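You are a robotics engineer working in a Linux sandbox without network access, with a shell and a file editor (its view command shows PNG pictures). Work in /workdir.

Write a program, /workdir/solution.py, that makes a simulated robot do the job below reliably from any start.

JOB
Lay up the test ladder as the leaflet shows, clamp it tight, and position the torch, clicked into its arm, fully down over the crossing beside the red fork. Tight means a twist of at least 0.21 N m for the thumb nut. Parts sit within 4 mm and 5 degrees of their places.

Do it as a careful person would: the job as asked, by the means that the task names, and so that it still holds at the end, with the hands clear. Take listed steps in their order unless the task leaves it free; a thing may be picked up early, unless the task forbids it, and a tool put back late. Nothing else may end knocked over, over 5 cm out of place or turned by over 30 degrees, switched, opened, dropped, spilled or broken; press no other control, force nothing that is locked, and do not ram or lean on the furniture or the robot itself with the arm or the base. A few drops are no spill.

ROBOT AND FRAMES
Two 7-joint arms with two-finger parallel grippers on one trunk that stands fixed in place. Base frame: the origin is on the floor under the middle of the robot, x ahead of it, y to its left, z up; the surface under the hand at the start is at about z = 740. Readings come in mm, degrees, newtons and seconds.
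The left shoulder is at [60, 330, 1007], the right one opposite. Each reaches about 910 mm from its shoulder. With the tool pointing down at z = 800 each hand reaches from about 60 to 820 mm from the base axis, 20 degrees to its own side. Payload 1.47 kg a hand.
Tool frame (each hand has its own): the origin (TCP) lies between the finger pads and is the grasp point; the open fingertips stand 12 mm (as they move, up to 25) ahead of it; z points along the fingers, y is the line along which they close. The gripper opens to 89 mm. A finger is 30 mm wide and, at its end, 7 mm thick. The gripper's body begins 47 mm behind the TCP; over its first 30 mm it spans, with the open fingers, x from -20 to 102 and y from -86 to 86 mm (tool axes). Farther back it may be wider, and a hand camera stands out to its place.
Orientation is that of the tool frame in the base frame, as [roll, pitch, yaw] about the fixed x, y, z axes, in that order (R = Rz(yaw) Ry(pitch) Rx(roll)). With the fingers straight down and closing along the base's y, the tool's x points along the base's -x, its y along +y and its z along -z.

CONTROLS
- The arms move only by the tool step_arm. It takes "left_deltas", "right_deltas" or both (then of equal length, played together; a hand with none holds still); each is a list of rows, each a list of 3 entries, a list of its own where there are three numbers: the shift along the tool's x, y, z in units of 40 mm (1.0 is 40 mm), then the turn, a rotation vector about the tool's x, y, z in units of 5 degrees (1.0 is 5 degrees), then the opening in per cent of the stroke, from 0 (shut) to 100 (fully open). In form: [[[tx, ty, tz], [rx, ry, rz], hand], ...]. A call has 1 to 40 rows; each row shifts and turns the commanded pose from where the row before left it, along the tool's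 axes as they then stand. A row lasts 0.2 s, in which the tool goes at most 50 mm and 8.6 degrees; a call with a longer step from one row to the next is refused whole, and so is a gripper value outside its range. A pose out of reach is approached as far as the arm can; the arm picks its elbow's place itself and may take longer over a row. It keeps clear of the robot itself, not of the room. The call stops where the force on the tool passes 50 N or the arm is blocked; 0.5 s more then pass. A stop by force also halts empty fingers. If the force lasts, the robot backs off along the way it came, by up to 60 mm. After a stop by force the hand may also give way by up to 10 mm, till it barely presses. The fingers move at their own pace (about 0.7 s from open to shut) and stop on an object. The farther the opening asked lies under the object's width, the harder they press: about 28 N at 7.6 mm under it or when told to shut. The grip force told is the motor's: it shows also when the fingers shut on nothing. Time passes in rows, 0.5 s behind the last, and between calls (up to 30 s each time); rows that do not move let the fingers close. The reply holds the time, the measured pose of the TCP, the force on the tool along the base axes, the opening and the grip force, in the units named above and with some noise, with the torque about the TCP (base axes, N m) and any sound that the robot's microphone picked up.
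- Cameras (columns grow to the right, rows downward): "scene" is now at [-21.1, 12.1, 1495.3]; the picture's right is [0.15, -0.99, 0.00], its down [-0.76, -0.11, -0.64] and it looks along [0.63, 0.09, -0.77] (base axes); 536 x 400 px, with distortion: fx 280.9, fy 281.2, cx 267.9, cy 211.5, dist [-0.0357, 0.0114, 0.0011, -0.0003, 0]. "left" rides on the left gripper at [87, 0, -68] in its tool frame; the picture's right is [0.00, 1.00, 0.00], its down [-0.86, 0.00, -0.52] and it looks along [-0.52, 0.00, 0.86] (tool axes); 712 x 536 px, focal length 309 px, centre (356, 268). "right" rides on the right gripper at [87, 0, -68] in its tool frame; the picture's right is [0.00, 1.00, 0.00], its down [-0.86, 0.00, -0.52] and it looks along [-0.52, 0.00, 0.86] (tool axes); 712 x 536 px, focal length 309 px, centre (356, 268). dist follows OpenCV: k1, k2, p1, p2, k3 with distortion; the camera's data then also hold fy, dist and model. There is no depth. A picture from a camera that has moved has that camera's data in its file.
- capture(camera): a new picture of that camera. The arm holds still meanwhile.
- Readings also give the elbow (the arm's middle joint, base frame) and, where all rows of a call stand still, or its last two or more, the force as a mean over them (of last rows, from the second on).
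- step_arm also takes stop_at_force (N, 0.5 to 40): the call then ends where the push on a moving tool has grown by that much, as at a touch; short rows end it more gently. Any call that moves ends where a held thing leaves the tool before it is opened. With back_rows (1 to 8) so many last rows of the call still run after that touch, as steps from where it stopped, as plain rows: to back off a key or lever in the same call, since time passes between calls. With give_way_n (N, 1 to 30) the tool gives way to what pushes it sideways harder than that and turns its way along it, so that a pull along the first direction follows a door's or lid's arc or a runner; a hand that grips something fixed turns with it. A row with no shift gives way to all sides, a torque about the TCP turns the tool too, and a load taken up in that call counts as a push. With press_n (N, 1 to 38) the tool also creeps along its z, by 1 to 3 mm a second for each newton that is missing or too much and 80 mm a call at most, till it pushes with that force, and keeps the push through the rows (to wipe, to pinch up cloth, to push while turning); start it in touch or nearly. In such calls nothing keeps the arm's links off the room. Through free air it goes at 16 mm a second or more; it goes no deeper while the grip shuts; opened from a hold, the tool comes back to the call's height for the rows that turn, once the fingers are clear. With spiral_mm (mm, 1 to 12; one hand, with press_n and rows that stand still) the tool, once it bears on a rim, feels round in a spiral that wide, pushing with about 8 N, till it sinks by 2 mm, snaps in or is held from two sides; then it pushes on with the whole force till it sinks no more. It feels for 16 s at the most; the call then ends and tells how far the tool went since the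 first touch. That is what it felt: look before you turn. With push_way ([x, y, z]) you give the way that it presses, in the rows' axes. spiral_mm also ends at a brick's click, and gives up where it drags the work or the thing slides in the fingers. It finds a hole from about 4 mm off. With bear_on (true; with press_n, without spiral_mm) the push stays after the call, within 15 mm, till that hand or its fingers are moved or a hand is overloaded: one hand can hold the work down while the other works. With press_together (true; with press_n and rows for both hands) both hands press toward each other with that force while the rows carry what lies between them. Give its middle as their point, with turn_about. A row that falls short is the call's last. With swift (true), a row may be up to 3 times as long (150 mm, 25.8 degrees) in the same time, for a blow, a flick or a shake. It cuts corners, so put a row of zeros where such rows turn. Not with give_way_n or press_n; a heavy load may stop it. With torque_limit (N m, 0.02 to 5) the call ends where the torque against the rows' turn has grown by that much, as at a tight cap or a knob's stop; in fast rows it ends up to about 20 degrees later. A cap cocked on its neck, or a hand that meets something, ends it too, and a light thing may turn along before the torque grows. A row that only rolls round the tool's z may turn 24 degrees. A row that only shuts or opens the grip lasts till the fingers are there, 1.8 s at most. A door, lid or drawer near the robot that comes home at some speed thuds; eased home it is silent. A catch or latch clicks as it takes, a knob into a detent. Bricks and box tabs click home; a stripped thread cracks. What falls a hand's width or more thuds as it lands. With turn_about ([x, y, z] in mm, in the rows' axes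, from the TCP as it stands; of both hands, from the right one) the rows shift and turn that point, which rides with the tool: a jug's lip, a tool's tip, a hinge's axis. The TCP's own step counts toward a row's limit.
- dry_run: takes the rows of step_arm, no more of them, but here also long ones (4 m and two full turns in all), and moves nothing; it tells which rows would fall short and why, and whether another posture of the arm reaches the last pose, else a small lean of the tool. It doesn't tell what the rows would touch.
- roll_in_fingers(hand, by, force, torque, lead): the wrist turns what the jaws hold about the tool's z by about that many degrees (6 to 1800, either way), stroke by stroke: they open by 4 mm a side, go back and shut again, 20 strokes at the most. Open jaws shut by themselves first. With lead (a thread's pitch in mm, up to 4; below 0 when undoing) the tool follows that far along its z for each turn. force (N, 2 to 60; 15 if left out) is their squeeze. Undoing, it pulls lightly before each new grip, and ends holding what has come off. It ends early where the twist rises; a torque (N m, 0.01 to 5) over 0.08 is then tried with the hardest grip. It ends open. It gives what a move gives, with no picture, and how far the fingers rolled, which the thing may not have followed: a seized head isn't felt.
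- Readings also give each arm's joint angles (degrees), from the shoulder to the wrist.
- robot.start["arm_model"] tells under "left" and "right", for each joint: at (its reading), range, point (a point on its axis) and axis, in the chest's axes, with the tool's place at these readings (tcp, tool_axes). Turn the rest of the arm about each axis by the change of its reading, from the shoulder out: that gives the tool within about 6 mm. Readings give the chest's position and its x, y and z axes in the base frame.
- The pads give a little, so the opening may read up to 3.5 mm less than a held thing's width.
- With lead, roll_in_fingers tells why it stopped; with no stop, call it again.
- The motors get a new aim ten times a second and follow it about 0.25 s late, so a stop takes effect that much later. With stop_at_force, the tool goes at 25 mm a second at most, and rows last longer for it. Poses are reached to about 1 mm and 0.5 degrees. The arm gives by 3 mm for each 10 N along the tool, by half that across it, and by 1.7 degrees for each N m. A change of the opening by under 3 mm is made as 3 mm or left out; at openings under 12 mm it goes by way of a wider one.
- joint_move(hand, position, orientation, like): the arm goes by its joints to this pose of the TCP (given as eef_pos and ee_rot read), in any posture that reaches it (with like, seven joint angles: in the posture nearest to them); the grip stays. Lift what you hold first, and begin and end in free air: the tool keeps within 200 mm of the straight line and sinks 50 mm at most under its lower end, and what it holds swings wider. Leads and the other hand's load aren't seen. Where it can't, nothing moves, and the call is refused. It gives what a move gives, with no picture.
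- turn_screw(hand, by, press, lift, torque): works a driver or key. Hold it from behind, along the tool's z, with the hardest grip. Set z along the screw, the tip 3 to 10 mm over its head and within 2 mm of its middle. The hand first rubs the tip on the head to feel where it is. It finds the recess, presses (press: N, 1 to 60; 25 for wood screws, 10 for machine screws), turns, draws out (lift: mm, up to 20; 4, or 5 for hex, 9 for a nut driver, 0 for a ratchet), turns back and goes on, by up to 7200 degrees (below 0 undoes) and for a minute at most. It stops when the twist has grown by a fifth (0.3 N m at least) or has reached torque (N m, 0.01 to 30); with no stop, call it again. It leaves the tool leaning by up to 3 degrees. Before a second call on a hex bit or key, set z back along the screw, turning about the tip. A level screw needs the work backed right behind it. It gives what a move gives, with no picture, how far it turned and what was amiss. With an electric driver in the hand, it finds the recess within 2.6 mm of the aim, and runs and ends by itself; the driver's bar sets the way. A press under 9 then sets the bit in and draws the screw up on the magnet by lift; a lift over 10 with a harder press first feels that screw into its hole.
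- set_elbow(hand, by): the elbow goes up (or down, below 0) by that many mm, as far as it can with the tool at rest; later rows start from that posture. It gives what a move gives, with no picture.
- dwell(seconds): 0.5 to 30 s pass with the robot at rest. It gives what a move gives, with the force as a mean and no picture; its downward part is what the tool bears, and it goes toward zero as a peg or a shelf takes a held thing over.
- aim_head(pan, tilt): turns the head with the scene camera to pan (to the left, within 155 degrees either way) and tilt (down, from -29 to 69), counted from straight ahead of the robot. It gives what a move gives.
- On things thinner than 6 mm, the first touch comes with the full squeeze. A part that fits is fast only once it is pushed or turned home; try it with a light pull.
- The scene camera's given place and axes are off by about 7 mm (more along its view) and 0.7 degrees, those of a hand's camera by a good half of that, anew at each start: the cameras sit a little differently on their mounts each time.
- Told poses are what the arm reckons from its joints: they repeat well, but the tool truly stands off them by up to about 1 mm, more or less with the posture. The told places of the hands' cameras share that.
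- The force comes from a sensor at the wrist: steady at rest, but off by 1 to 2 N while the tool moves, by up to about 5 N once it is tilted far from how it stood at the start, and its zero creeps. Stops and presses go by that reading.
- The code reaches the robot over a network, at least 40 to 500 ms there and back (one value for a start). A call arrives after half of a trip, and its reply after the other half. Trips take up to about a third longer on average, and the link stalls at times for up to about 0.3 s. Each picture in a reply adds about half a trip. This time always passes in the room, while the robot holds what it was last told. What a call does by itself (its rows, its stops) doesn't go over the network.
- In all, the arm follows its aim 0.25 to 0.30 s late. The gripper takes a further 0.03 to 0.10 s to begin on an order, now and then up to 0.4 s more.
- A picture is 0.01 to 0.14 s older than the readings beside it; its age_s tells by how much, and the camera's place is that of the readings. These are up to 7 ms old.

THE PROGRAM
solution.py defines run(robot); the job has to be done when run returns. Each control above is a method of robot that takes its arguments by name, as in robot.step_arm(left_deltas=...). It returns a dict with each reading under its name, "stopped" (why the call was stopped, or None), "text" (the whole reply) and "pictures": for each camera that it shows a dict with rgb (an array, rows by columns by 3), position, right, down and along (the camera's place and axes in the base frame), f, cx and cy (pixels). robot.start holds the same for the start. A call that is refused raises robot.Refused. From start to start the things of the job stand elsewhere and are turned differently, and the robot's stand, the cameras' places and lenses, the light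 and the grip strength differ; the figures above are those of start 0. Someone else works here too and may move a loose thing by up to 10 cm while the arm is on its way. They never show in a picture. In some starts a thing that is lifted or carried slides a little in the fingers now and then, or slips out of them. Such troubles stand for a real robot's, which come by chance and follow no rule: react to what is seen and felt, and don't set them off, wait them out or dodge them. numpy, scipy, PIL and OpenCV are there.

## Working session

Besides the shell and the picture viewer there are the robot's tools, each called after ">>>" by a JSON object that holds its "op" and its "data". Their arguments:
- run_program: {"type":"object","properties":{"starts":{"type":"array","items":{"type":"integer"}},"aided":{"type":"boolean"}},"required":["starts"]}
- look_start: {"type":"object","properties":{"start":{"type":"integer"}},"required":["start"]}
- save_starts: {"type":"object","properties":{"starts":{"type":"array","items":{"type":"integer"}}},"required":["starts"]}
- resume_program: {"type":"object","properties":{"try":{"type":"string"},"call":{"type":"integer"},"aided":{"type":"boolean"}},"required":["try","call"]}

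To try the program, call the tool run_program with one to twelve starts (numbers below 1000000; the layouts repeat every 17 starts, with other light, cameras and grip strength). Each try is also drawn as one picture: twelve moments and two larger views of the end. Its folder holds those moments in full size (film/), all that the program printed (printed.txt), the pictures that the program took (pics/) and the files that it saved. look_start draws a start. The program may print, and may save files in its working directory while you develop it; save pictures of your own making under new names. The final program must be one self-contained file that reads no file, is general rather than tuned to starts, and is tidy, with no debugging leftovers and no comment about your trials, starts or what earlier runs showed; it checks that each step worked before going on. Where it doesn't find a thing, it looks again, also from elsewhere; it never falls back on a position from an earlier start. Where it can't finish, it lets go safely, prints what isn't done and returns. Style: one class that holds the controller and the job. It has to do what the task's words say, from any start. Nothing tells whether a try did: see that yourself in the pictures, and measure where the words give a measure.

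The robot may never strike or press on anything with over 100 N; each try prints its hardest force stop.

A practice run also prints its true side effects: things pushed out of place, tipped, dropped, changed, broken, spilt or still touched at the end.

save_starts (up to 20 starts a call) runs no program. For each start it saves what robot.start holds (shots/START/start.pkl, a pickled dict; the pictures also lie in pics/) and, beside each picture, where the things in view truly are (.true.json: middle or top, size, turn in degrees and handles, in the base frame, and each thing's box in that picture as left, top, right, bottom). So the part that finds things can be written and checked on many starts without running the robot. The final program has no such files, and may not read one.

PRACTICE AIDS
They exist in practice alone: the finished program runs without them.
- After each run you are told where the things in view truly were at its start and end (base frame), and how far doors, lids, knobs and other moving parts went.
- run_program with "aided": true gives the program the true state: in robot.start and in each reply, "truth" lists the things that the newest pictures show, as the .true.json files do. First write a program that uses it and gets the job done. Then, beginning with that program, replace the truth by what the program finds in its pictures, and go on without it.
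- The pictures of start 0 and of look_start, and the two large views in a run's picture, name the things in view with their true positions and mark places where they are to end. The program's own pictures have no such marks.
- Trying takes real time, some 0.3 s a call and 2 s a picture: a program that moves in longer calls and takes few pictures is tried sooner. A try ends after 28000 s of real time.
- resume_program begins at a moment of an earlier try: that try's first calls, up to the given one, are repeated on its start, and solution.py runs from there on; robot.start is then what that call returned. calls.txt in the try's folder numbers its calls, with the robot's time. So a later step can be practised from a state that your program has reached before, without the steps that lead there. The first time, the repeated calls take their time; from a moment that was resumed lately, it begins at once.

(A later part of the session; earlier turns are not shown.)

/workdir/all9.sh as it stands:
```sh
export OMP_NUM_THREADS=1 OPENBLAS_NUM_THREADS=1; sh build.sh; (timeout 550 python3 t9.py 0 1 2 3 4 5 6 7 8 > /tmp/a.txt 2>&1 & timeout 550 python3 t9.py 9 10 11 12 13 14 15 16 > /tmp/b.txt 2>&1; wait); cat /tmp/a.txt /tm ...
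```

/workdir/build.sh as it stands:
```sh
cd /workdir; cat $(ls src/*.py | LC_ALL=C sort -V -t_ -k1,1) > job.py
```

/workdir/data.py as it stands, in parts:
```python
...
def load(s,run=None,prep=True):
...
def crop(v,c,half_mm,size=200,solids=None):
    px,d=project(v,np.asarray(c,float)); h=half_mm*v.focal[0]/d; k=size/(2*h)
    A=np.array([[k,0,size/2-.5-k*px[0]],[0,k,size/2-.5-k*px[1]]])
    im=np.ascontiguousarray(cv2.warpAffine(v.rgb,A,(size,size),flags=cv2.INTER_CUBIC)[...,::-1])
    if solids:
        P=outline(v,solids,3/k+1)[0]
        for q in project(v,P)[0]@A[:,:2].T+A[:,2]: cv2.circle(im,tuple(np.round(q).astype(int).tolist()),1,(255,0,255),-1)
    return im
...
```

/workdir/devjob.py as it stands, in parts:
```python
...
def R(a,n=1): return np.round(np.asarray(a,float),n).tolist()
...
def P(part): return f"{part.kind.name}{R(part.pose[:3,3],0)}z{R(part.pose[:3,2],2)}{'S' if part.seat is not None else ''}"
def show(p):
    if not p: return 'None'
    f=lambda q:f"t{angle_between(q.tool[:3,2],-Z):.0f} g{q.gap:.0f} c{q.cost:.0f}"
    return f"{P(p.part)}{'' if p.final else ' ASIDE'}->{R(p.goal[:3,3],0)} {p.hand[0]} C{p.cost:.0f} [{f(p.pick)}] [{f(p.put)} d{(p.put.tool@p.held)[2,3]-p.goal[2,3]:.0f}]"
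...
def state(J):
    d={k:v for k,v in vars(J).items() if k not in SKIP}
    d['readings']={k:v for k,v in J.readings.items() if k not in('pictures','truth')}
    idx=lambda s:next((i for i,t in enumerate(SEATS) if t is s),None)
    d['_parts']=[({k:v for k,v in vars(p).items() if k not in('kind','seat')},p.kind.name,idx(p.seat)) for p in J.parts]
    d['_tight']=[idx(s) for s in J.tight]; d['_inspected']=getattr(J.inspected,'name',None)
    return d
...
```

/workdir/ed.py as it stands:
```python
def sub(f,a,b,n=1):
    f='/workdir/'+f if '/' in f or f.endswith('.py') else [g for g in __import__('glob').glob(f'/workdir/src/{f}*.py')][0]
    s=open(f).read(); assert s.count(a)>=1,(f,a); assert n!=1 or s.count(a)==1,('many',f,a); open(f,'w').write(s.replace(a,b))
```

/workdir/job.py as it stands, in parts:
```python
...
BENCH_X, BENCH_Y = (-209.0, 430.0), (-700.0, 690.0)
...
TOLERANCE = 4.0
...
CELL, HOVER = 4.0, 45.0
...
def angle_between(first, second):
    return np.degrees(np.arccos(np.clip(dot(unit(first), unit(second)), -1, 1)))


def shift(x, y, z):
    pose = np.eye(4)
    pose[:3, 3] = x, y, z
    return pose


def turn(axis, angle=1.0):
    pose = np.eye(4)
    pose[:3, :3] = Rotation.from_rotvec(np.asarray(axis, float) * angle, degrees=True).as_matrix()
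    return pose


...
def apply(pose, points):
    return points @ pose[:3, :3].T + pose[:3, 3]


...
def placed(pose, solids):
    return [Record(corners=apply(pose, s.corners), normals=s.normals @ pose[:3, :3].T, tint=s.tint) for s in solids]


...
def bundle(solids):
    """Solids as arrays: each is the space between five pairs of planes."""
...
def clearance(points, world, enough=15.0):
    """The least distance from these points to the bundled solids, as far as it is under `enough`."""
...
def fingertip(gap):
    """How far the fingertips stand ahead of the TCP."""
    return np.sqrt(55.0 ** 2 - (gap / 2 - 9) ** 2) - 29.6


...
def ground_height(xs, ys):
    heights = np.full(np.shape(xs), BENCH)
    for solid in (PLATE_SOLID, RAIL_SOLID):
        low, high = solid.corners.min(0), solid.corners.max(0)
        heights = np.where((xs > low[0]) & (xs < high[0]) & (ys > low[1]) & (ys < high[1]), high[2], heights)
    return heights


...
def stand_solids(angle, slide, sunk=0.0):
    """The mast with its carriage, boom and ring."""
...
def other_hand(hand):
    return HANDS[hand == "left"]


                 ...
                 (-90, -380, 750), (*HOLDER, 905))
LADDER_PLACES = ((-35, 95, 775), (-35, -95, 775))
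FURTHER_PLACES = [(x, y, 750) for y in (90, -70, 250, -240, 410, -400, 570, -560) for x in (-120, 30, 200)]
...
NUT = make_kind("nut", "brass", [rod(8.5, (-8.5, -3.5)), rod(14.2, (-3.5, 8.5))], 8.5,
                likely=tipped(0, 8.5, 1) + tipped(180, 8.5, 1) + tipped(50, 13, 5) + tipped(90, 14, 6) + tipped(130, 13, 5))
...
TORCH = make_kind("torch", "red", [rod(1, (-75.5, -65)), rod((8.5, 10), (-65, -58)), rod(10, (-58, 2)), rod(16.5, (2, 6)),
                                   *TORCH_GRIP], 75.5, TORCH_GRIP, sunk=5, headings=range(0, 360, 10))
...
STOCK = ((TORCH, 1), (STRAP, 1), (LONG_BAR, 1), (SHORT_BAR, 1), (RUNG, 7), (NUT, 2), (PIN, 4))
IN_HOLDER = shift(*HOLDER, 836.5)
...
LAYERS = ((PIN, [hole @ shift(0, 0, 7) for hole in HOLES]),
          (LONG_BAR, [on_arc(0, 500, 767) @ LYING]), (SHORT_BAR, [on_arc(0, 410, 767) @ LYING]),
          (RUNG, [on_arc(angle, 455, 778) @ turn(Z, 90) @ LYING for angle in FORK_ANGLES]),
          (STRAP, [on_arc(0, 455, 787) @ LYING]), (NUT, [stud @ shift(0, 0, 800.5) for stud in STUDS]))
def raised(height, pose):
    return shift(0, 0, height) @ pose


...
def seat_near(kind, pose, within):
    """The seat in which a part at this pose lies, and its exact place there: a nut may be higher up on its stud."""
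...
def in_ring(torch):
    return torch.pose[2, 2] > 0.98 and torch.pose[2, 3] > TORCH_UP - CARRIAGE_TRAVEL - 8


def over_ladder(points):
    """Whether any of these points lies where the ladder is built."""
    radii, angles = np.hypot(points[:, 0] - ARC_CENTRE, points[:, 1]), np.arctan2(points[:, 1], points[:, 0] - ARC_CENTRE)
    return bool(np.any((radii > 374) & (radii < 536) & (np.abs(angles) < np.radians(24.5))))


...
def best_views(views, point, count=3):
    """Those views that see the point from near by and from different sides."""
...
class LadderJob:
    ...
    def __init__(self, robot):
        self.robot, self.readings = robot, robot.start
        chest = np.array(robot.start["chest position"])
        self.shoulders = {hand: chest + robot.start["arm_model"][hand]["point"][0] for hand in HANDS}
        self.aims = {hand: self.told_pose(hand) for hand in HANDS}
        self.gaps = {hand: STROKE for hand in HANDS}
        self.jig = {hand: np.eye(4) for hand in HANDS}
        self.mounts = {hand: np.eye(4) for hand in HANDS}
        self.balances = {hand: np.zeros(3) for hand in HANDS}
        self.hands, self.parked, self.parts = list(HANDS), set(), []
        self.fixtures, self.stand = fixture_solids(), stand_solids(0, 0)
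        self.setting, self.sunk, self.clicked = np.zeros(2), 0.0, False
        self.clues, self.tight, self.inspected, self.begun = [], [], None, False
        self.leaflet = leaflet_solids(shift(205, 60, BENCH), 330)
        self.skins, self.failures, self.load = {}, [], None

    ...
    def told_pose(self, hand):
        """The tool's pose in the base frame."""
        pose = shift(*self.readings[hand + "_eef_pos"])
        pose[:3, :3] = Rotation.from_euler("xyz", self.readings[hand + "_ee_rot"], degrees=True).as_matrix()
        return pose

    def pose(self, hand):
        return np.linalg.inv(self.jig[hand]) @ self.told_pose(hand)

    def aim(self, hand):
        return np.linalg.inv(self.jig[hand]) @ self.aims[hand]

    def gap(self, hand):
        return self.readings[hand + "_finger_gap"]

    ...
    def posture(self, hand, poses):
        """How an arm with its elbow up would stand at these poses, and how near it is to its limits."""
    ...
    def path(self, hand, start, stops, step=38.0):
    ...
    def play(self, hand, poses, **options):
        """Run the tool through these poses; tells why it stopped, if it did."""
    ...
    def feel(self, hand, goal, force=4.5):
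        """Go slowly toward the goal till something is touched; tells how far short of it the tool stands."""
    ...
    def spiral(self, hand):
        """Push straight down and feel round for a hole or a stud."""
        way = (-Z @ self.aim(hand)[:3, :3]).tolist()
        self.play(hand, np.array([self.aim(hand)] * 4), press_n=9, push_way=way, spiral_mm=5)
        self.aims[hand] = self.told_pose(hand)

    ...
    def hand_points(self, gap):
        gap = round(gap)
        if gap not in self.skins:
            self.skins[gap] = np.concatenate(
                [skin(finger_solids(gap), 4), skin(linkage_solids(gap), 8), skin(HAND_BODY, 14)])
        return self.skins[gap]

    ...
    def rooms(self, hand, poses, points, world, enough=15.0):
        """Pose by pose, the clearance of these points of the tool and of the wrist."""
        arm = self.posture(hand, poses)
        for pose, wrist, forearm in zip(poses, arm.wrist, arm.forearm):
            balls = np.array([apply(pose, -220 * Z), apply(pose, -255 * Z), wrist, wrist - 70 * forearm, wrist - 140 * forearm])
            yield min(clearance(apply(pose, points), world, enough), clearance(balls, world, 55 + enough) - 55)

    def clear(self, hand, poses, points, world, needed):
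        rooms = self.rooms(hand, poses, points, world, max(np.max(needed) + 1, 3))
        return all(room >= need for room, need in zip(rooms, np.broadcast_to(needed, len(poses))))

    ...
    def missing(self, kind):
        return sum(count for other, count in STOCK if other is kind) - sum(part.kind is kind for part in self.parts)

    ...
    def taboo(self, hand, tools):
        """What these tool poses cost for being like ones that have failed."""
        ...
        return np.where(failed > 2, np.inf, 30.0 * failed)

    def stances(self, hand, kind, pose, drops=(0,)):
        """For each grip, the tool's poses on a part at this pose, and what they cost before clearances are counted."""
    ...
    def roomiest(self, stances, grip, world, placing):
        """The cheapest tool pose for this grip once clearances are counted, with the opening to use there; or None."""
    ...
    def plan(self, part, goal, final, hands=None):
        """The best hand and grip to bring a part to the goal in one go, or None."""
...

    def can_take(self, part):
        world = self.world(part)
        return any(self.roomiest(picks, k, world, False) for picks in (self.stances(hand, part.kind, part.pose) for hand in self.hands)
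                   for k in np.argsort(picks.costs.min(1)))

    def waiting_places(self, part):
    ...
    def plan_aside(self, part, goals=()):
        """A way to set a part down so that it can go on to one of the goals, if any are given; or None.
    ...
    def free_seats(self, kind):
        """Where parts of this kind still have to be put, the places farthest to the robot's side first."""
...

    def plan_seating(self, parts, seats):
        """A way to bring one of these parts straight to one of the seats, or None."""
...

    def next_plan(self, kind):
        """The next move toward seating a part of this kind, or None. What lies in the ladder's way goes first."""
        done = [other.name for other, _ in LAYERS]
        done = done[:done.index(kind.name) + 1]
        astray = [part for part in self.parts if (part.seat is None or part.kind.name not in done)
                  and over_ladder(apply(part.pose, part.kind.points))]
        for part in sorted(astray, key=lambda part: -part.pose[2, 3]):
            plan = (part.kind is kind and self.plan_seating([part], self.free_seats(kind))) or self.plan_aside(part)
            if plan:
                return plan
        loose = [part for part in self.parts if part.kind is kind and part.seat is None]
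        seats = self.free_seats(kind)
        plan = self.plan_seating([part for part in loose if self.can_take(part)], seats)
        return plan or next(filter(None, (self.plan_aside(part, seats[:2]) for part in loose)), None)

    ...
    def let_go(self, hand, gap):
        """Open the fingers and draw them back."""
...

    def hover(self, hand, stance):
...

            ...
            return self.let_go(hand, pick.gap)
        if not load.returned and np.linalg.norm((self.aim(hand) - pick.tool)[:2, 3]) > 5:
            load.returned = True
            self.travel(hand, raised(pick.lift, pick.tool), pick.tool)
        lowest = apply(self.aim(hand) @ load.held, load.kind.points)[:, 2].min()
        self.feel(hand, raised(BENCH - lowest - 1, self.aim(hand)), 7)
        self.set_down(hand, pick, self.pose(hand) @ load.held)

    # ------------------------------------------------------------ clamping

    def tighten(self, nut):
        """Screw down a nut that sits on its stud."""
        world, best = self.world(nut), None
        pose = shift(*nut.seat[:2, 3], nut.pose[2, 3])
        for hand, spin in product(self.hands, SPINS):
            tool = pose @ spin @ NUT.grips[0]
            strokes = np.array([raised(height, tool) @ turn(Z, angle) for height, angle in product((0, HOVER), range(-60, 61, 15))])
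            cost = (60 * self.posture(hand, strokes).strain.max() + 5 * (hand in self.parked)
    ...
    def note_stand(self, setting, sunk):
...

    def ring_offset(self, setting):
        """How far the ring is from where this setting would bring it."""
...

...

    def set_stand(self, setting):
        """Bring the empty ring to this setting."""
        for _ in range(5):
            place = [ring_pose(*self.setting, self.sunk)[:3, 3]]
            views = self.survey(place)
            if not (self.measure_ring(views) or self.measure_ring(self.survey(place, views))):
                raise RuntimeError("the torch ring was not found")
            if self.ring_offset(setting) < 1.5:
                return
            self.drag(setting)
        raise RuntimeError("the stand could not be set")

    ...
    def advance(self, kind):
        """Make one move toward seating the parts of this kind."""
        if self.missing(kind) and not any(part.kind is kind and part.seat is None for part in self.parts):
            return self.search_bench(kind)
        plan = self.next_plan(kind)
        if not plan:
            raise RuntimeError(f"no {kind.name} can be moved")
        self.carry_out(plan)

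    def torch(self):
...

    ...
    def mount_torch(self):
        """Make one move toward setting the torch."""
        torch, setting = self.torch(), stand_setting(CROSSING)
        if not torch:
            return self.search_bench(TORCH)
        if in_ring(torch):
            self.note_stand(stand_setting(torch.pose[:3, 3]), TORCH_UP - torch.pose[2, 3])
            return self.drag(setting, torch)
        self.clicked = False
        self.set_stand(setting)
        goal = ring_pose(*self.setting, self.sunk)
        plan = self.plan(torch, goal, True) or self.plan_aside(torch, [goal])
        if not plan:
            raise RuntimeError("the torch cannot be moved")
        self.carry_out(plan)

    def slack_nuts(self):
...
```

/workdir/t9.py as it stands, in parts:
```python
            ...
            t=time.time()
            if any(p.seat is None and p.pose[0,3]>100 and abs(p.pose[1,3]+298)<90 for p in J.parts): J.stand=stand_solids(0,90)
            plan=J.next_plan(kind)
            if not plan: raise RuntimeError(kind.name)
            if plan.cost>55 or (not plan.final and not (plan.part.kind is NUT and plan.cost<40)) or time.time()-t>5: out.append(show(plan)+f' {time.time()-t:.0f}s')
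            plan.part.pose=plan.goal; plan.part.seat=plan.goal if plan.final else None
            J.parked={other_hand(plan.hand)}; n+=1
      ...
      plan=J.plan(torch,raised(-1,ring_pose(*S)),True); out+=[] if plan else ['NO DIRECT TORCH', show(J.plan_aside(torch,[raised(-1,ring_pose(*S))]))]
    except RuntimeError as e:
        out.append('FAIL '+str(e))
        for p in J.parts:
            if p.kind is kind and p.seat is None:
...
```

```bash
cd /workdir; time sh all9.sh
```

```text
0 5 moves 24 s
   nut[4, -56, 768] ASIDE->[-172, 40, 748] r C55 [t0 g42 c1] [t0 g39 c0 d0] 1s
   pin[175, 209, 763]->[-58, 101, 767] l C17 [t12 g26 c4] [t12 g18 c11 d0] 9s
   pin[99, -141, 763]->[0, -115, 767] l C17 [t24 g26 c7] [t24 g24 c6 d0] 10s
   FAIL pin
1 4 moves 73 s
   pin[-149, 166, 763]->[-58, -101, 767] l C11 [t12 g26 c3] [t12 g24 c6 d0] 24s
   pin[181, 75, 763]->[-58, 101, 767] l C8 [t12 g26 c4] [t12 g24 c3 d0] 26s
   pin[200, 339, 763]->[0, 115, 767] l C1 [t0 g26 c0] [t0 g24 c0 d0] 22s
   FAIL pin
2 5 moves 49 s
   nut[-9, 135, 769] ASIDE->[-172, 60, 748] l C63 [t8 g42 c4] [t8 g39 c5 d0] 2s
   pin[170, 182, 763]->[-58, 101, 767] l C4 [t0 g26 c1] [t0 g24 c3 d0] 11s
   pin[110, -30, 758]->[-58, -101, 767] l C42 [t4 g26 c4] [t45 g24 c31 d7] 17s
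   pin[195, -64, 763]->[0, -115, 767] l C17 [t12 g26 c5] [t12 g24 c11 d0] 19s
   FAIL pin
3 5 moves 123 s
   nut[-22, -35, 769] ASIDE->[116, -440, 748] l C51 [t0 g42 c1] [t0 g39 c2 d0] 0s
   nut[28, 61, 769] ASIDE->[-92, 320, 748] l C64 [t0 g42 c12] [t0 g39 c2 d0] 2s
   pin[175, 95, 763]->[-58, 101, 767] l C10 [t12 g26 c3] [t12 g24 c6 d0] 11s
   pin[156, -224, 763]->[-58, -101, 767] l C5 [t0 g26 c2] [t0 g24 c3 d0] 15s
   FAIL pin
     [ 109.5 -119.9  758.1] [0.75 0.   0.67] ['l pick 101/9', 'l put 86/0']
4 6 moves 27 s
   nut[-19, -16, 769] ASIDE->[-172, -40, 748] r C54 [t0 g42 c0] [t0 g39 c0 d0] 1s
   nut[-93, -166, 769] ASIDE->[-172, -160, 748] r C64 [t0 g35 c7] [t0 g39 c6 d0] 0s
   pin[105, 34, 763]->[-58, 101, 767] l C4 [t0 g26 c1] [t0 g24 c4 d0] 9s
   pin[178, 444, 763]->[-58, -101, 767] l C5 [t0 g26 c1] [t0 g24 c4 d0] 11s
   pin[-180, 2, 747]->[0, -115, 767] r C72 [t55 g26 c35] [t36 g24 c15 d4] 6s
   FAIL pin
5 5 moves 44 s
   nut[-58, 117, 769] ASIDE->[-172, -100, 748] r C72 [t8 g42 c5] [t8 g33 c11 d0] 2s
   pin[-44, 220, 763]->[-58, 101, 767] l C11 [t12 g26 c4] [t12 g24 c5 d0] 15s
   pin[170, -108, 763]->[-58, -101, 767] l C20 [t12 g26 c4] [t12 g18 c8 d0] 17s
   pin[151, 216, 763]->[0, -115, 767] l C4 [t0 g26 c0] [t0 g24 c4 d0] 9s
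   FAIL pin
6 3 moves 68 s
   nut[-2, -135, 769] ASIDE->[-172, -140, 748] r C59 [t0 g42 c5] [t0 g39 c1 d0] 0s
   pin[175, 189, 763]->[-58, 101, 767] l C3 [t0 g26 c1] [t0 g24 c3 d0] 5s
   FAIL pin
     [-44.5 245.6 746.8] [-0.06  1.   -0.03] ['l pick 88/21', 'l put 86/0', 'r pick 0/0', 'r put 64/0']
     [ 109.7 -169.8  758.8] [0.75 0.03 0.66] ['l pick 81/0', 'l put 86/0', 'r pick 71/0', 'r put 64/0']
7 6 moves 41 s
   nut[-70, -51, 770] ASIDE->[-172, -80, 748] r C67 [t9 g42 c13] [t0 g39 c2 d0] 1s
   nut[-49, -123, 768] ASIDE->[-172, -140, 748] r C61 [t8 g42 c3] [t8 g39 c5 d0] 0s
   pin[220, -122, 763]->[-58, 101, 767] r C22 [t0 g26 c21] [t0 g24 c0 d0] 15s
   pin[152, -287, 763]->[-58, -101, 767] r C9 [t12 g26 c4] [t12 g24 c3 d0] 17s
   pin[110, 178, 758]->[0, -115, 767] l C45 [t20 g26 c7] [t28 g24 c15 d4] 7s
   FAIL pin
8 5 moves 53 s
   nut[4, -11, 769] ASIDE->[-172, 80, 748] r C55 [t0 g42 c0] [t0 g39 c0 d0] 0s
   pin[106, -13, 763]->[-58, 101, 767] r C5 [t0 g26 c0] [t0 g24 c4 d0] 14s
   pin[175, -52, 763]->[0, -115, 767] r C12 [t12 g26 c3] [t12 g24 c7 d0] 22s
   pin[155, -263, 763]->[-58, -101, 767] r C3 [t0 g26 c2] [t0 g24 c2 d0] 16s
   FAIL pin
9 6 moves 52 s
   nut[8, -153, 769] ASIDE->[116, -440, 748] l C65 [t16 g42 c6] [t16 g39 c5 d0] 3s
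   nut[25, 57, 769] ASIDE->[180, -420, 748] l C58 [t0 g42 c7] [t0 g39 c1 d0] 0s
   pin[102, -1, 763]->[-58, 101, 767] l C6 [t0 g26 c1] [t0 g24 c4 d0] 12s
   pin[146, -247, 763]->[-58, -101, 767] l C13 [t12 g26 c6] [t12 g24 c5 d0] 19s
   pin[209, 53, 763]->[0, -115, 767] l C35 [t24 g26 c19] [t24 g24 c6 d0] 17s
   FAIL pin
10 6 moves 54 s
   nut[-20, -80, 769] ASIDE->[-172, -80, 748] r C53 [t0 g42 c0] [t0 g39 c0 d0] 1s
   nut[-30, 87, 769] ASIDE->[-172, 20, 748] r C65 [t8 g42 c2] [t8 g39 c2 d0] 1s
   pin[-151, -25, 763]->[-58, 101, 767] l C8 [t0 g26 c4] [t0 g24 c4 d0] 18s
   pin[252, -206, 763]->[-58, -101, 767] r C23 [t12 g26 c6] [t12 g24 c7 d0] 19s
   pin[204, 154, 763]->[0, -115, 767] l C13 [t0 g26 c1] [t0 g24 c4 d0] 14s
   FAIL pin
11 4 moves 62 s
   nut[-27, -69, 769] ASIDE->[-172, -60, 748] r C53 [t0 g42 c0] [t0 g39 c0 d0] 1s
   pin[100, 10, 763]->[-58, 101, 767] l C6 [t0 g26 c3] [t0 g24 c3 d0] 8s
   pin[183, 73, 763]->[-58, -101, 767] l C16 [t12 g26 c5] [t12 g24 c9 d0] 7s
   FAIL pin
     [-70.  242.5 746.3] [ 0.07  1.   -0.01] ['l pick 77/15', 'l put 86/0', 'r pick 5/0', 'r put 64/0']
12 5 moves 37 s
   nut[15, 14, 769] ASIDE->[-172, 20, 748] r C56 [t0 g42 c1] [t0 g39 c2 d0] 1s
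   pin[110, 18, 763]->[-58, 101, 767] l C4 [t0 g26 c1] [t0 g24 c3 d0] 12s
   pin[170, 8, 763]->[0, -115, 767] l C13 [t12 g26 c5] [t12 g24 c6 d0] 14s
   pin[171, 163, 763]->[-58, -101, 767] l C5 [t0 g26 c1] [t0 g24 c4 d0] 9s
   FAIL pin
13 4 moves 67 s
   pin[189, 216, 763]->[-58, 101, 767] l C19 [t12 g26 c3] [t12 g24 c6 d0] 19s
   pin[196, -156, 763]->[-58, -101, 767] l C11 [t0 g26 c6] [t0 g24 c4 d0] 27s
   pin[212, -244, 763]->[0, -115, 767] r C9 [t0 g26 c1] [t0 g24 c1 d0] 20s
   FAIL pin
14 5 moves 43 s
   nut[33, -40, 769] ASIDE->[-172, -140, 748] l C74 [t0 g35 c13] [t0 g39 c7 d0] 2s
   pin[-164, 92, 763]->[-58, 101, 767] l C12 [t12 g26 c5] [t12 g24 c5 d0] 13s
   pin[195, 44, 763]->[-58, -101, 767] l C9 [t0 g26 c6] [t0 g24 c4 d0] 17s
   pin[206, -177, 763]->[0, -115, 767] r C68 [t48 g26 c35] [t48 g24 c18 d0] 12s
   FAIL pin
15 6 moves 52 s
   nut[-3, -124, 768] ASIDE->[-172, -120, 748] l C56 [t0 g42 c3] [t0 g39 c0 d0] 3s
   pin[-175, 32, 763]->[-58, 101, 767] l C4 [t0 g26 c0] [t0 g24 c3 d0] 16s
   pin[100, -63, 763]->[0, -115, 767] l C26 [t12 g26 c12] [t12 g24 c6 d0] 16s
   torch[138, -33, 774] ASIDE->[140, -150, 836] l C37 [t38 g44 c8] [t54 g44 c23 d0] 1s
   pin[110, 207, 763]->[-58, -101, 767] l C6 [t0 g26 c2] [t0 g24 c4 d0] 11s
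   FAIL pin
16 5 moves 38 s
   nut[22, -12, 769] ASIDE->[-76, -500, 748] l C53 [t0 g42 c3] [t0 g39 c0 d0] 0s
   pin[224, 108, 763]->[-58, 101, 767] l C10 [t12 g26 c3] [t12 g24 c5 d0] 11s
   pin[205, -115, 763]->[-58, -101, 767] l C13 [t12 g26 c6] [t12 g24 c5 d0] 15s
   pin[211, -12, 763]->[0, -115, 767] l C4 [t0 g26 c1] [t0 g24 c4 d0] 11s
   FAIL pin
real	8m25.733s
user	13m42.870s
sys	0m0.642s
```

```bash
cd /workdir; python3 - <<'E'
from ed import sub
sub('./t9.py','plan.part.seat=plan.goal if plan.final else None','plan.part.seat=seat_near(plan.part.kind,plan.goal,TOLERANCE)[0] if plan.final else None')
sub('./t9.py',"            if any(p.seat is None and p.pose[0,3]>100 and abs(p.pose[1,3]+298)<90 for p in J.parts): J.stand=stand_solids(0,90)\n","")
sub('./t9.py',"except RuntimeError as e:\n","except RuntimeError as e:\n        pickle.dump((s,kind.name,__import__('devjob').state(J)),open(f'ds/stuck{s}.pkl','wb'))\n")
E
time sh all9.sh
```

```text
0 17 moves 13 s
   nut[4, -56, 768] ASIDE->[-172, 40, 748] r C55 [t0 g42 c1] [t0 g39 c0 d0] 0s
   rung[189, -286, 744]->[-25, -87, 778] r C66 [t28 g22 c27] [t30 g18 c14 d0] 0s
1 16 moves 12 s

2 17 moves 14 s
   nut[-9, 135, 769] ASIDE->[-172, 60, 748] l C63 [t8 g42 c4] [t8 g39 c5 d0] 1s
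Traceback (most recent call last):
  File "/workdir/t9.py", line 27, in <module>
    S=stand_setting(CROSSING); J.stand=stand_solids(*S); torch=[p for p in J.parts if p.kind is TORCH][0]
                                                               ~~~~~~~~~~~~~~~~~~~~~~~~~~~~~~~~~~~~~~~^^^
IndexError: list index out of range
9 19 moves 28 s
   nut[8, -153, 769] ASIDE->[116, -440, 748] l C65 [t16 g42 c6] [t16 g39 c5 d0] 3s
   nut[25, 57, 769] ASIDE->[164, -440, 748] l C60 [t0 g42 c7] [t0 g39 c2 d0] 1s
   pin[209, 53, 763]->[-58, -101, 767] l C33 [t12 g26 c20] [t12 g24 c5 d0] 6s
   pin[146, -247, 763]->[0, -115, 767] l C79 [t36 g26 c45] [t36 g24 c20 d0] 4s
   long bar[-4, 479, 747] ASIDE->[4, -540, 747] l C112 [t17 g20 c32] [t17 g19 c11 d0] 3s
10 18 moves 12 s
   nut[-20, -80, 769] ASIDE->[-172, -80, 748] r C53 [t0 g42 c0] [t0 g39 c0 d0] 0s
   nut[-30, 87, 769] ASIDE->[-172, 20, 748] r C65 [t8 g42 c2] [t8 g39 c2 d0] 1s
11 17 moves 14 s
   nut[-27, -69, 769] ASIDE->[-172, -60, 748] r C53 [t0 g42 c0] [t0 g39 c0 d0] 0s
   pin[-70, 242, 746] ASIDE->[-156, -240, 763] l C91 [t37 g26 c12] [t54 g24 c33 d0] 2s
   FAIL nut
     [ 118.3 -214.7  752.7] [0.71 0.05 0.71] ['l pick 24/0', 'l put 68/68', 'r pick 35/0', 'r put 68/65']
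12 17 moves 9 s
   nut[15, 14, 769] ASIDE->[-172, 20, 748] r C56 [t0 g42 c1] [t0 g39 c2 d0] 1s
13 15 moves 26 s
   FAIL nut
     [ 128.9 -225.   748.5] [-0.  0.  1.] ['l pick 54/0', 'l put 68/68', 'r pick 54/0', 'r put 68/66']
14 18 moves 17 s
   nut[33, -40, 769] ASIDE->[-172, -140, 748] l C74 [t0 g35 c13] [t0 g39 c7 d0] 2s
   pin[206, -177, 763]->[0, -115, 767] l C89 [t45 g26 c47] [t45 g24 c30 d7] 2s
   nut[75, 247, 749] ASIDE->[-140, -500, 756] l C192 [t56 g42 c30] [t34 g39 c11 d0] 1s
15 23 moves 106 s
   nut[-3, -124, 768] ASIDE->[-172, -120, 748] l C56 [t0 g42 c3] [t0 g39 c0 d0] 3s
   torch[138, -33, 774] ASIDE->[140, -150, 836] l C37 [t38 g44 c8] [t54 g44 c23 d0] 1s
   long bar[-4, 401, 759] ASIDE->[20, 540, 747] l C86 [t0 g28 c3] [t0 g24 c2 d0] 3s
   long bar[20, 540, 747] ASIDE->[52, 560, 747] l C92 [t0 g28 c2] [t0 g24 c2 d0] 5s
   long bar[52, 560, 747] ASIDE->[20, 540, 747] l C84 [t0 g28 c2] [t0 g24 c2 d0] 6s
   long bar[20, 540, 747] ASIDE->[52, 560, 747] l C92 [t0 g28 c2] [t0 g24 c2 d0] 4s
   long bar[52, 560, 747] ASIDE->[20, 540, 747] l C84 [t0 g28 c2] [t0 g24 c2 d0] 4s
   long bar[20, 540, 747] ASIDE->[52, 560, 747] l C92 [t0 g28 c2] [t0 g24 c2 d0] 4s
   long bar[52, 560, 747] ASIDE->[20, 540, 747] l C84 [t0 g28 c2] [t0 g24 c2 d0] 4s
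   long bar[20, 540, 747] ASIDE->[52, 560, 747] l C92 [t0 g28 c2] [t0 g24 c2 d0] 4s
   long bar[52, 560, 747] ASIDE->[20, 540, 747] l C84 [t0 g28 c2] [t0 g24 c2 d0] 5s
   long bar[20, 540, 747] ASIDE->[52, 560, 747] l C92 [t0 g28 c2] [t0 g24 c2 d0] 5s
   long bar[52, 560, 747] ASIDE->[20, 540, 747] l C84 [t0 g28 c2] [t0 g24 c2 d0] 5s
   long bar[20, 540, 747] ASIDE->[52, 560, 747] l C92 [t0 g28 c2] [t0 g24 c2 d0] 5s
   long bar[52, 560, 747] ASIDE->[20, 540, 747] l C84 [t0 g28 c2] [t0 g24 c2 d0] 4s
   long bar[20, 540, 747] ASIDE->[52, 560, 747] l C92 [t0 g28 c2] [t0 g24 c2 d0] 5s
   long bar[52, 560, 747] ASIDE->[20, 540, 747] l C84 [t0 g28 c2] [t0 g24 c2 d0] 3s
   long bar[20, 540, 747] ASIDE->[52, 560, 747] l C92 [t0 g28 c2] [t0 g24 c2 d0] 5s
   long bar[52, 560, 747] ASIDE->[20, 540, 747] l C84 [t0 g28 c2] [t0 g24 c2 d0] 5s
   FAIL loop
     [ 20. 540. 747.] [ 1. -0.  0.] ['l pick 300/300', 'l put 811/277', 'r pick 0/0', 'r put 533/223']
16 18 moves 19 s
   nut[22, -12, 769] ASIDE->[-76, -500, 748] l C53 [t0 g42 c3] [t0 g39 c0 d0] 0s
   nut[15, -347, 754] ASIDE->[-28, -500, 756] l C146 [t40 g42 c14] [t0 g39 c1 d0] 5s
real	3m52.146s
user	3m56.117s
sys	0m0.478s
```

```bash
cd /workdir; cat > t12.py <<'E'
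from data import *
rows=[]
for s,c in ((15,(46,25,775)),(11,(118,-215,753)),(13,(129,-225,749)),(6,(110,-170,759)),(14,(75,247,749)),(16,(15,-347,754))):
    J,V,T=load(s)
    t=min(T,key=lambda t:np.linalg.norm(t['c']-c)); print(s,t['name'],t['c'],t.get('tilt'),t.get('yaw'),t.get('size'))
    vs=best_views(V,np.array(c,float),5)
    ims=[crop(v,c,55,230) for v in vs]; ims+=[np.zeros_like(ims[0])]*(5-len(ims))
    rows.append(np.hstack(ims))
cv2.imwrite('o.png',np.vstack(rows))
E
python3 t12.py
```

```text
15 thumb nut [ 45.9  25.  768. ] 0 -106.0 [29.0, 28.0, 17.0]
11 thumb nut [ 117.9 -217.   753. ] 45 74.0 [29.0, 28.0, 17.0]
13 thumb nut [ 127.9 -225.   748. ] 0 -106.0 [29.0, 28.0, 17.0]
6 locating pin [ 110.9 -170.   758. ] 49 -22.0 [14.0, 14.0, 46.0]
14 thumb nut [ 74.9 247.  748. ] 180 -76.0 [29.0, 28.0, 17.0]
16 thumb nut [  13.9 -348.   754. ] 57 132.0 [29.0, 28.0, 17.0]
```

View /workdir/o.png

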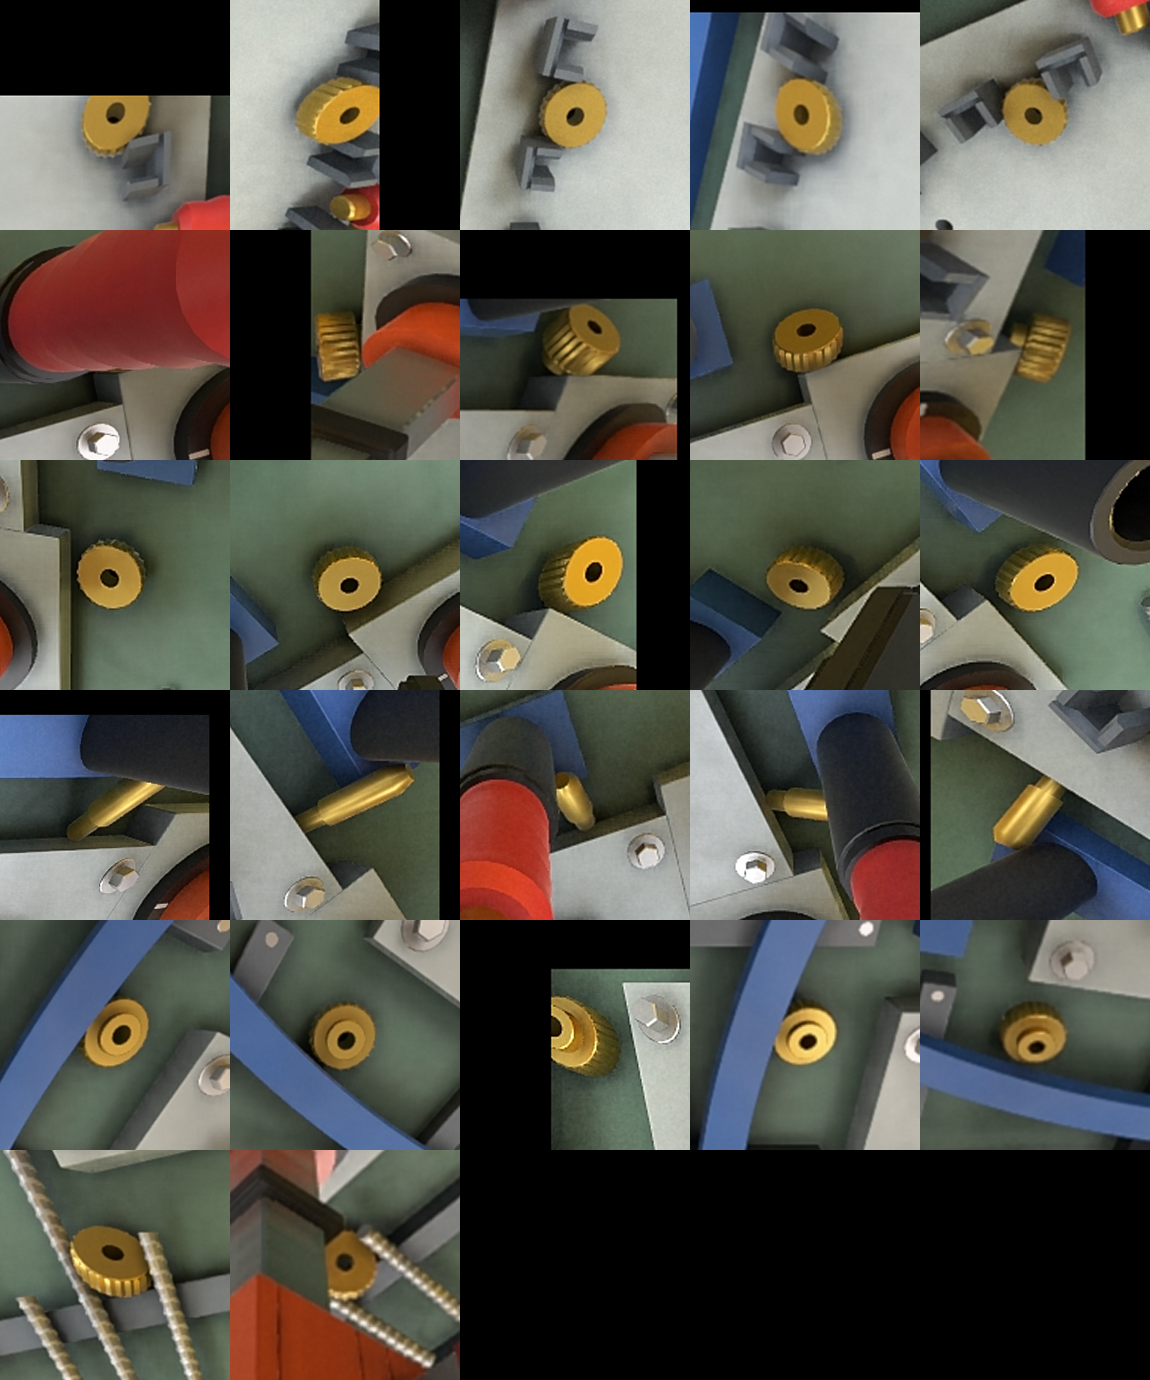

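```bash
cd /workdir; python3 - <<'E'
from ed import sub
import re
s=open('src/g_plan.py').read()
i=s.index('    def next_plan(self, kind):')
s=s[:i]+'''    def astray(self, kind):
        """The parts that lie in the ladder's way while those of this kind are laid, the topmost first."""
        due = [other.name for other, _ in LAYERS]
        due = due[:due.index(kind.name) + 1]
        return sorted((part for part in self.parts if (part.seat is None or part.kind.name not in due)
                       and over_ladder(apply(part.pose, part.kind.points))), key=lambda part: -part.pose[2, 3])

    def next_plan(self, kind, parts):
        """The next move of one of these parts toward seating those of this kind, or None."""
        seats = self.free_seats(kind)
        goals = [] if self.astray(kind) else seats[:2]
        plan = self.plan_seating([part for part in parts if part.kind is kind and self.can_take(part)], seats)
        return plan or next(filter(None, (self.plan_aside(part, goals) for part in parts)), None)

    def nudges(self, part):
        """Shifts along which a part can slide to where it is easily gripped, the shortest first."""
        origin, world = part.pose, self.world(part)
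        points = apply(raised(3, origin), part.kind.points)
        room = min(clearance(points, world), 0.5) - 1
        for distance, heading in product((20, 40, 70, 110), range(0, 360, 30)):
            way = distance * turn(Z, heading)[:3, 0]
            if (points + way)[:, 0].min() > BENCH_X[0] + 20 and ground_height(*origin[:2, 3] + way[:2]) > points[:, 2].min() - 18 \\
                    and all(clearance(points + share * way, world) > room for share in np.linspace(0, 1, distance // 5 + 1)):
                part.pose = shift(*way) @ origin
                easy, part.pose = self.can_take(part, 8), origin
                if easy:
                    yield way

    def plan_nudge(self, part):
        """A way to pull a part into the open by pressing on its top with the shut fingers, or None."""
        world, fingers, points = self.world(part), self.hand_points(0), apply(part.pose, part.kind.points)
        top = part.pose[:3, 3].copy()
        top[2] = points[np.linalg.norm((points - top)[:, :2], axis=1) < 10, 2].max()
        tools = np.array([shift(*top) @ turn(Z, yaw) @ turn(Y, 180 + lean) @ shift(edge, 0, -fingertip(0))
                          for yaw in range(0, 360, 15)
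                          for lean, edge in ((0, 0), (0, 11), (0, -11), (20, -15), (-20, 15), (40, -15), (-40, 15))])
        options = []
        for hand in self.hands:
            costs = 30 * self.posture(hand, tools).strain + 0.5 * angle_between(tools[:, :3, 2], -Z) + self.taboo(hand, tools)
            for cost, tool in zip(costs, tools):
                room = min(self.rooms(hand, [tool @ shift(0, 0, -back) for back in (0, 20, HOVER)], fingers, world, 5))
                options += [(cost - 3 * room, hand, tool)] * bool(room > 1.5 and cost < 70)
        for way in self.nudges(part) if options else ():
            for _, hand, tool in sorted(options, key=lambda option: option[0]):
                poses = self.path(hand, tool, [shift(*way) @ tool], 5.0)
                if self.posture(hand, poses).strain.max() < 0.96 and self.clear(hand, poses, fingers, world, 1.5):
                    return Record(part=part, hand=hand, tool=tool, gap=0, way=way)
        return None
'''
open('src/g_plan.py','w').write(s)
sub('g_','''    def can_take(self, part):
        world = self.world(part)
        return any(self.roomiest(picks, k, world, False) for picks in (self.stances(hand, part.kind, part.pose) for hand in self.hands)
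                   for k in np.argsort(picks.costs.min(1)))
''','''    def can_take(self, part, count=None):
        """Whether a hand can grip the part, if need be with one of only so many of its handiest grips."""
        world = self.world(part)
        for hand in self.hands:
            picks = self.stances(hand, part.kind, part.pose)
            if any(self.roomiest(picks, k, world, False) for k in np.argsort(part.kind.grip_costs + picks.costs.min(1))[:count]):
                return True
        return False
''')
sub('g_',"min(self.rooms(hand, [tool @ shift(0, 0, -back) for back in (0, 20, HOVER)], fingers, world, 5))","min(self.rooms(hand, tool @ [shift(0, 0, -back) for back in (0, 20, HOVER)], fingers, world, 5))")
sub('h_','''    # ------------------------------------------------------------ clamping
''','''    # ------------------------------------------------------------ making room

    def work_on(self, parts, planner):
        """Carry out what the planner finds for these parts. Failing that, look for them anew, and then make room."""
        plan, doubted, self.doubted = planner(), self.doubted, False
        if plan:
            self.carry_out(plan)
        elif not doubted:
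            self.doubted = True
            for part in parts:
                self.lose(part)
        elif not (self.move_stand(planner) or any(map(self.nudge, parts)) or self.move_neighbour(parts, planner)):
            raise RuntimeError(f"a {parts[0].kind.name} cannot be moved")

    def move_stand(self, planner):
        """Set the stand so that the planner finds a way; False if no setting helps."""
        before = self.setting
        for setting in SPARE_SETTINGS:
            self.note_stand(setting, self.sunk)
            helps = planner()
            self.note_stand(before, self.sunk)
            if helps:
                self.set_stand(setting, 5)
                return True
        return False

    def move_neighbour(self, parts, planner):
        """Set aside a loose part without which the planner would find a way; False if there is none."""
        near = bundle([solid for part in parts for solid in placed(part.pose, part.kind.solids)])
        for other in list(self.parts):
            origin = other.pose
            if other.seat is None and 0 < clearance(apply(origin, other.kind.points), near, 90) + 4 < 90:
                other.pose = raised(-500, origin)
                helps, other.pose = planner(), origin
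                plan = helps and self.plan_aside(other)
                if plan:
                    self.carry_out(plan)
                    return True
        return False

    def nudge(self, part):
        """Pull a part that cannot be gripped into the open; False if there is no way to."""
        plan = not self.can_take(part, 8) and self.plan_nudge(part)
        if not plan:
            return False
        hand = plan.hand
        self.hover(hand, plan)
        self.failures.append((hand, plan.tool))
        self.lose(part)
        if self.feel(hand, raised(-5, plan.tool), 3) < 10:
            here = self.aim(hand)
            self.play(hand, self.path(hand, here, [shift(*plan.way) @ here], 4.0), press_n=4, push_way=self.down(hand))
        self.aims[hand] = self.told_pose(hand)
        self.feel(hand, raised(4, self.aim(hand)), 10)
        self.let_go(hand, 0)
        return True

    # ------------------------------------------------------------ clamping
''')
sub('h_','''    def set_stand(self, setting):''','''    def set_stand(self, setting, within=1.5):''')
sub('h_','''self.ring_offset(setting) < 1.5:''','''self.ring_offset(setting) < within:''')
sub('c_','''        way = (-Z @ self.aim(hand)[:3, :3]).tolist()
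        self.play(hand, np.array([self.aim(hand)] * 4), press_n=9, push_way=way, spiral_mm=5)
''','''        self.play(hand, np.array([self.aim(hand)] * 4), press_n=9, push_way=self.down(hand), spiral_mm=5)
''')
sub('c_','''    def gap(self, hand):''','''    def down(self, hand):
        """The way down, in the tool's axes."""
        return (-Z @ self.aim(hand)[:3, :3]).tolist()

    def gap(self, hand):''')
sub('c_','''self.inspected, self.begun = [], [], None, False''','''self.inspected = [], [], None
        self.begun = self.doubted = False''')
sub('a1','''LADDER_PLACES =''','''SPARE_SETTINGS = np.array([(0, 0), (3, 90), (40, 5), (40, 90), (80, 5)], float)
LADDER_PLACES =''')
sub('i_','''        """Make one move toward seating the parts of this kind."""
        if self.missing(kind) and not any(part.kind is kind and part.seat is None for part in self.parts):
            return self.search_bench(kind)
        plan = self.next_plan(kind)
        if not plan:
            raise RuntimeError(f"no {kind.name} can be moved")
        self.carry_out(plan)
''','''        """Make one move toward seating the parts of this kind. What lies in the ladder's way goes first."""
        parts = self.astray(kind) or [part for part in self.parts if part.kind is kind and part.seat is None]
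        if parts:
            self.work_on(parts, lambda: self.next_plan(kind, parts))
        else:
            self.search_bench(kind)
''')
sub('i_','''        plan = self.plan(torch, goal, True) or self.plan_aside(torch, [goal])
        if not plan:
            raise RuntimeError("the torch cannot be moved")
        self.carry_out(plan)
''','''        self.work_on([torch], lambda: self.plan(torch, goal, True) or self.plan_aside(torch, [goal]))
''')
E
cat > t9.py <<'E'
from data import *
import job, devjob
from devjob import P,R
KN={k.name:k for k,_ in STOCK}
class Off(LadderJob):
    def carry_out(J,plan):
        if plan.cost>60 or (not plan.final and plan.part.kind is not NUT) or time.time()-J.t>6: J.out.append(devjob.show(plan)+f' {time.time()-J.t:.0f}s')
        plan.part.pose=plan.goal; plan.part.seat=seat_near(plan.part.kind,plan.goal,TOLERANCE)[0] if plan.final else None
        J.parked={other_hand(plan.hand)}
    def lose(J,part): J.out.append('lose '+P(part)+f' {time.time()-J.t:.0f}s')
    def set_stand(J,s,w=0): J.note_stand(s,0); J.out+=[f'STAND {s} {time.time()-J.t:.0f}s']*(w>0)
    def nudge(J,part):
        plan=not J.can_take(part,8) and J.plan_nudge(part)
        if plan:
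            J.out.append(f'NUDGE {P(part)} {R(plan.way)} {plan.hand} z{R(plan.tool[:3,2],2)} {time.time()-J.t:.0f}s'); part.pose=shift(*plan.way)@part.pose
        return bool(plan)
    def search_bench(J,kind): raise RuntimeError('missing '+kind.name)
def setup(s):
    d=pickle.load(open(f'ds/{s}.pkl','rb')); p=pickle.load(open(f'ds/p{s}.pkl','rb'))
    J=Off(Record(start=d['start'])); J.jig,J.mounts,J.hands=d['jig'],d['mounts'],d['hands']; J.out=[]
    J.leaflet=p['leaflet']; J.parts=[Record(kind=KN[n],pose=P,score=sc,seat=None) for n,P,sc in p['parts']]
    if not J.torch(): J.parts.append(Record(kind=TORCH,pose=IN_HOLDER,seat=None))
    if J.torch().pose[2,2]>.9: J.torch().pose=IN_HOLDER
    return J
def finish(J):
    n=0
    try:
        while True:
            J.t=time.time(); n+=1; kind=next((k for k,_ in LAYERS if J.free_seats(k)),None)
            if kind: J.advance(kind)
            elif not in_ring(J.torch()): J.mount_torch()
            else: break
            if n>28: raise RuntimeError('loop')
    except RuntimeError as e: J.out.append('FAIL '+str(e)+f' {time.time()-J.t:.0f}s')
    return n
if __name__=='__main__':
  for s in map(int,sys.argv[1:]):
    J=setup(s); t0=time.time(); n=finish(J)
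    print(s,n,'moves',round(time.time()-t0),'s'); print(*['   '+o for o in J.out],sep='\n',flush=True)
E
sh build.sh; export OMP_NUM_THREADS=1 OPENBLAS_NUM_THREADS=1; (timeout 550 python3 t9.py 3 6 11 4 5 > /tmp/a.txt 2>&1 & timeout 550 python3 t9.py 15 13 7 8 > /tmp/b.txt 2>&1; wait); cat /tmp/a.txt /tmp/b.txt | cut -c1-190
```

```text
3 21 moves 14 s
   nut[28.0, 61.0, 769.0]z[0.0, 0.0, 1.0] ASIDE->[-92.0, 320.0, 748.0] l C64 [t0 g42 c12] [t0 g39 c2 d0] 1s
   pin[110.0, -120.0, 758.0]z[0.75, 0.0, 0.67] ASIDE->[68.0, -480.0, 763.0] l C69 [t13 g26 c15] [t54 g24 c29 d0] 4s
   short bar[-64.0, 455.0, 747.0]z[-0.98, -0.17, 0.0]->[-61.0, 0.0, 767.0] l C72 [t29 g20 c15] [t29 g19 c27 d0] 1s
6 7 moves 42 s
   pin[-44.0, 246.0, 747.0]z[-0.06, 1.0, -0.03] ASIDE->[-140.0, -240.0, 763.0] l C97 [t30 g26 c11] [t62 g24 c45 d0] 4s
   lose pin[110.0, -170.0, 759.0]z[0.75, 0.03, 0.66] 4s
   FAIL a pin cannot be moved 28s
11 19 moves 20 s
   pin[-70.0, 242.0, 746.0]z[0.07, 1.0, -0.01] ASIDE->[-156.0, -240.0, 763.0] l C91 [t37 g26 c12] [t54 g24 c33 d0] 2s
   lose nut[118.0, -215.0, 753.0]z[0.71, 0.05, 0.71] 1s
   FAIL a nut cannot be moved 8s
4 20 moves 9 s
   nut[-93.0, -166.0, 769.0]z[-0.0, 0.0, 1.0] ASIDE->[-172.0, -160.0, 748.0] r C64 [t0 g35 c7] [t0 g39 c6 d0] 1s
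   pin[-180.0, 2.0, 747.0]z[-1.0, -0.02, -0.01]->[-0.0, -115.0, 767.0] r C72 [t55 g26 c35] [t36 g24 c15 d4] 1s
5 19 moves 14 s
   nut[-58.0, 117.0, 769.0]z[0.0, 0.0, 1.0] ASIDE->[-172.0, -200.0, 748.0] l C67 [t8 g42 c5] [t8 g39 c3 d0] 2s
15 24 moves 48 s
   lose torch[138.0, -33.0, 774.0]z[-1.0, -0.0, 0.01] 3s
   lose nut[46.0, 25.0, 769.0]z[0.0, -0.0, 1.0] 3s
   NUDGE torch[138.0, -33.0, 774.0]z[-1.0, -0.0, 0.01] [20.0, 0.0, 0.0] left z[0.09, -0.33, -0.94] 16s
   lose nut[46.0, 25.0, 769.0]z[0.0, -0.0, 1.0] 2s
   NUDGE nut[46.0, 25.0, 769.0]z[0.0, -0.0, 1.0] [-17.3, 10.0, 0.0] left z[-0.0, -0.0, -1.0] 15s
   nut[29.0, 35.0, 769.0]z[0.0, -0.0, 1.0] ASIDE->[-172.0, -20.0, 748.0] l C62 [t0 g42 c5] [t0 g39 c3 d0] 1s
13 21 moves 43 s
   lose nut[129.0, -225.0, 748.0]z[-0.0, 0.0, 1.0] 7s
   STAND [ 3. 90.] 20s
   torch[211.0, 13.0, 756.0]z[0.65, -0.76, -0.01] ASIDE->[212.0, -300.0, 754.0] r C96 [t22 g44 c33] [t18 g44 c5 d0] 1s
7 21 moves 37 s
   nut[-70.0, -51.0, 770.0]z[0.03, 0.16, 0.99] ASIDE->[-172.0, -80.0, 748.0] r C67 [t9 g42 c13] [t0 g39 c2 d0] 1s
   nut[-49.0, -123.0, 768.0]z[-0.0, -0.0, 1.0] ASIDE->[-172.0, -140.0, 748.0] r C61 [t8 g42 c3] [t8 g39 c5 d0] 0s
   pin[110.0, 178.0, 758.0]z[0.75, 0.05, 0.67]->[-58.0, -101.0, 767.0] l C45 [t20 g26 c7] [t28 g24 c15 d4] 8s
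   pin[152.0, -287.0, 763.0]z[0.0, 0.0, 1.0] ASIDE->[68.0, -480.0, 763.0] r C81 [t36 g26 c21] [t36 g24 c10 d0] 14s
8 19 moves 17 s
```

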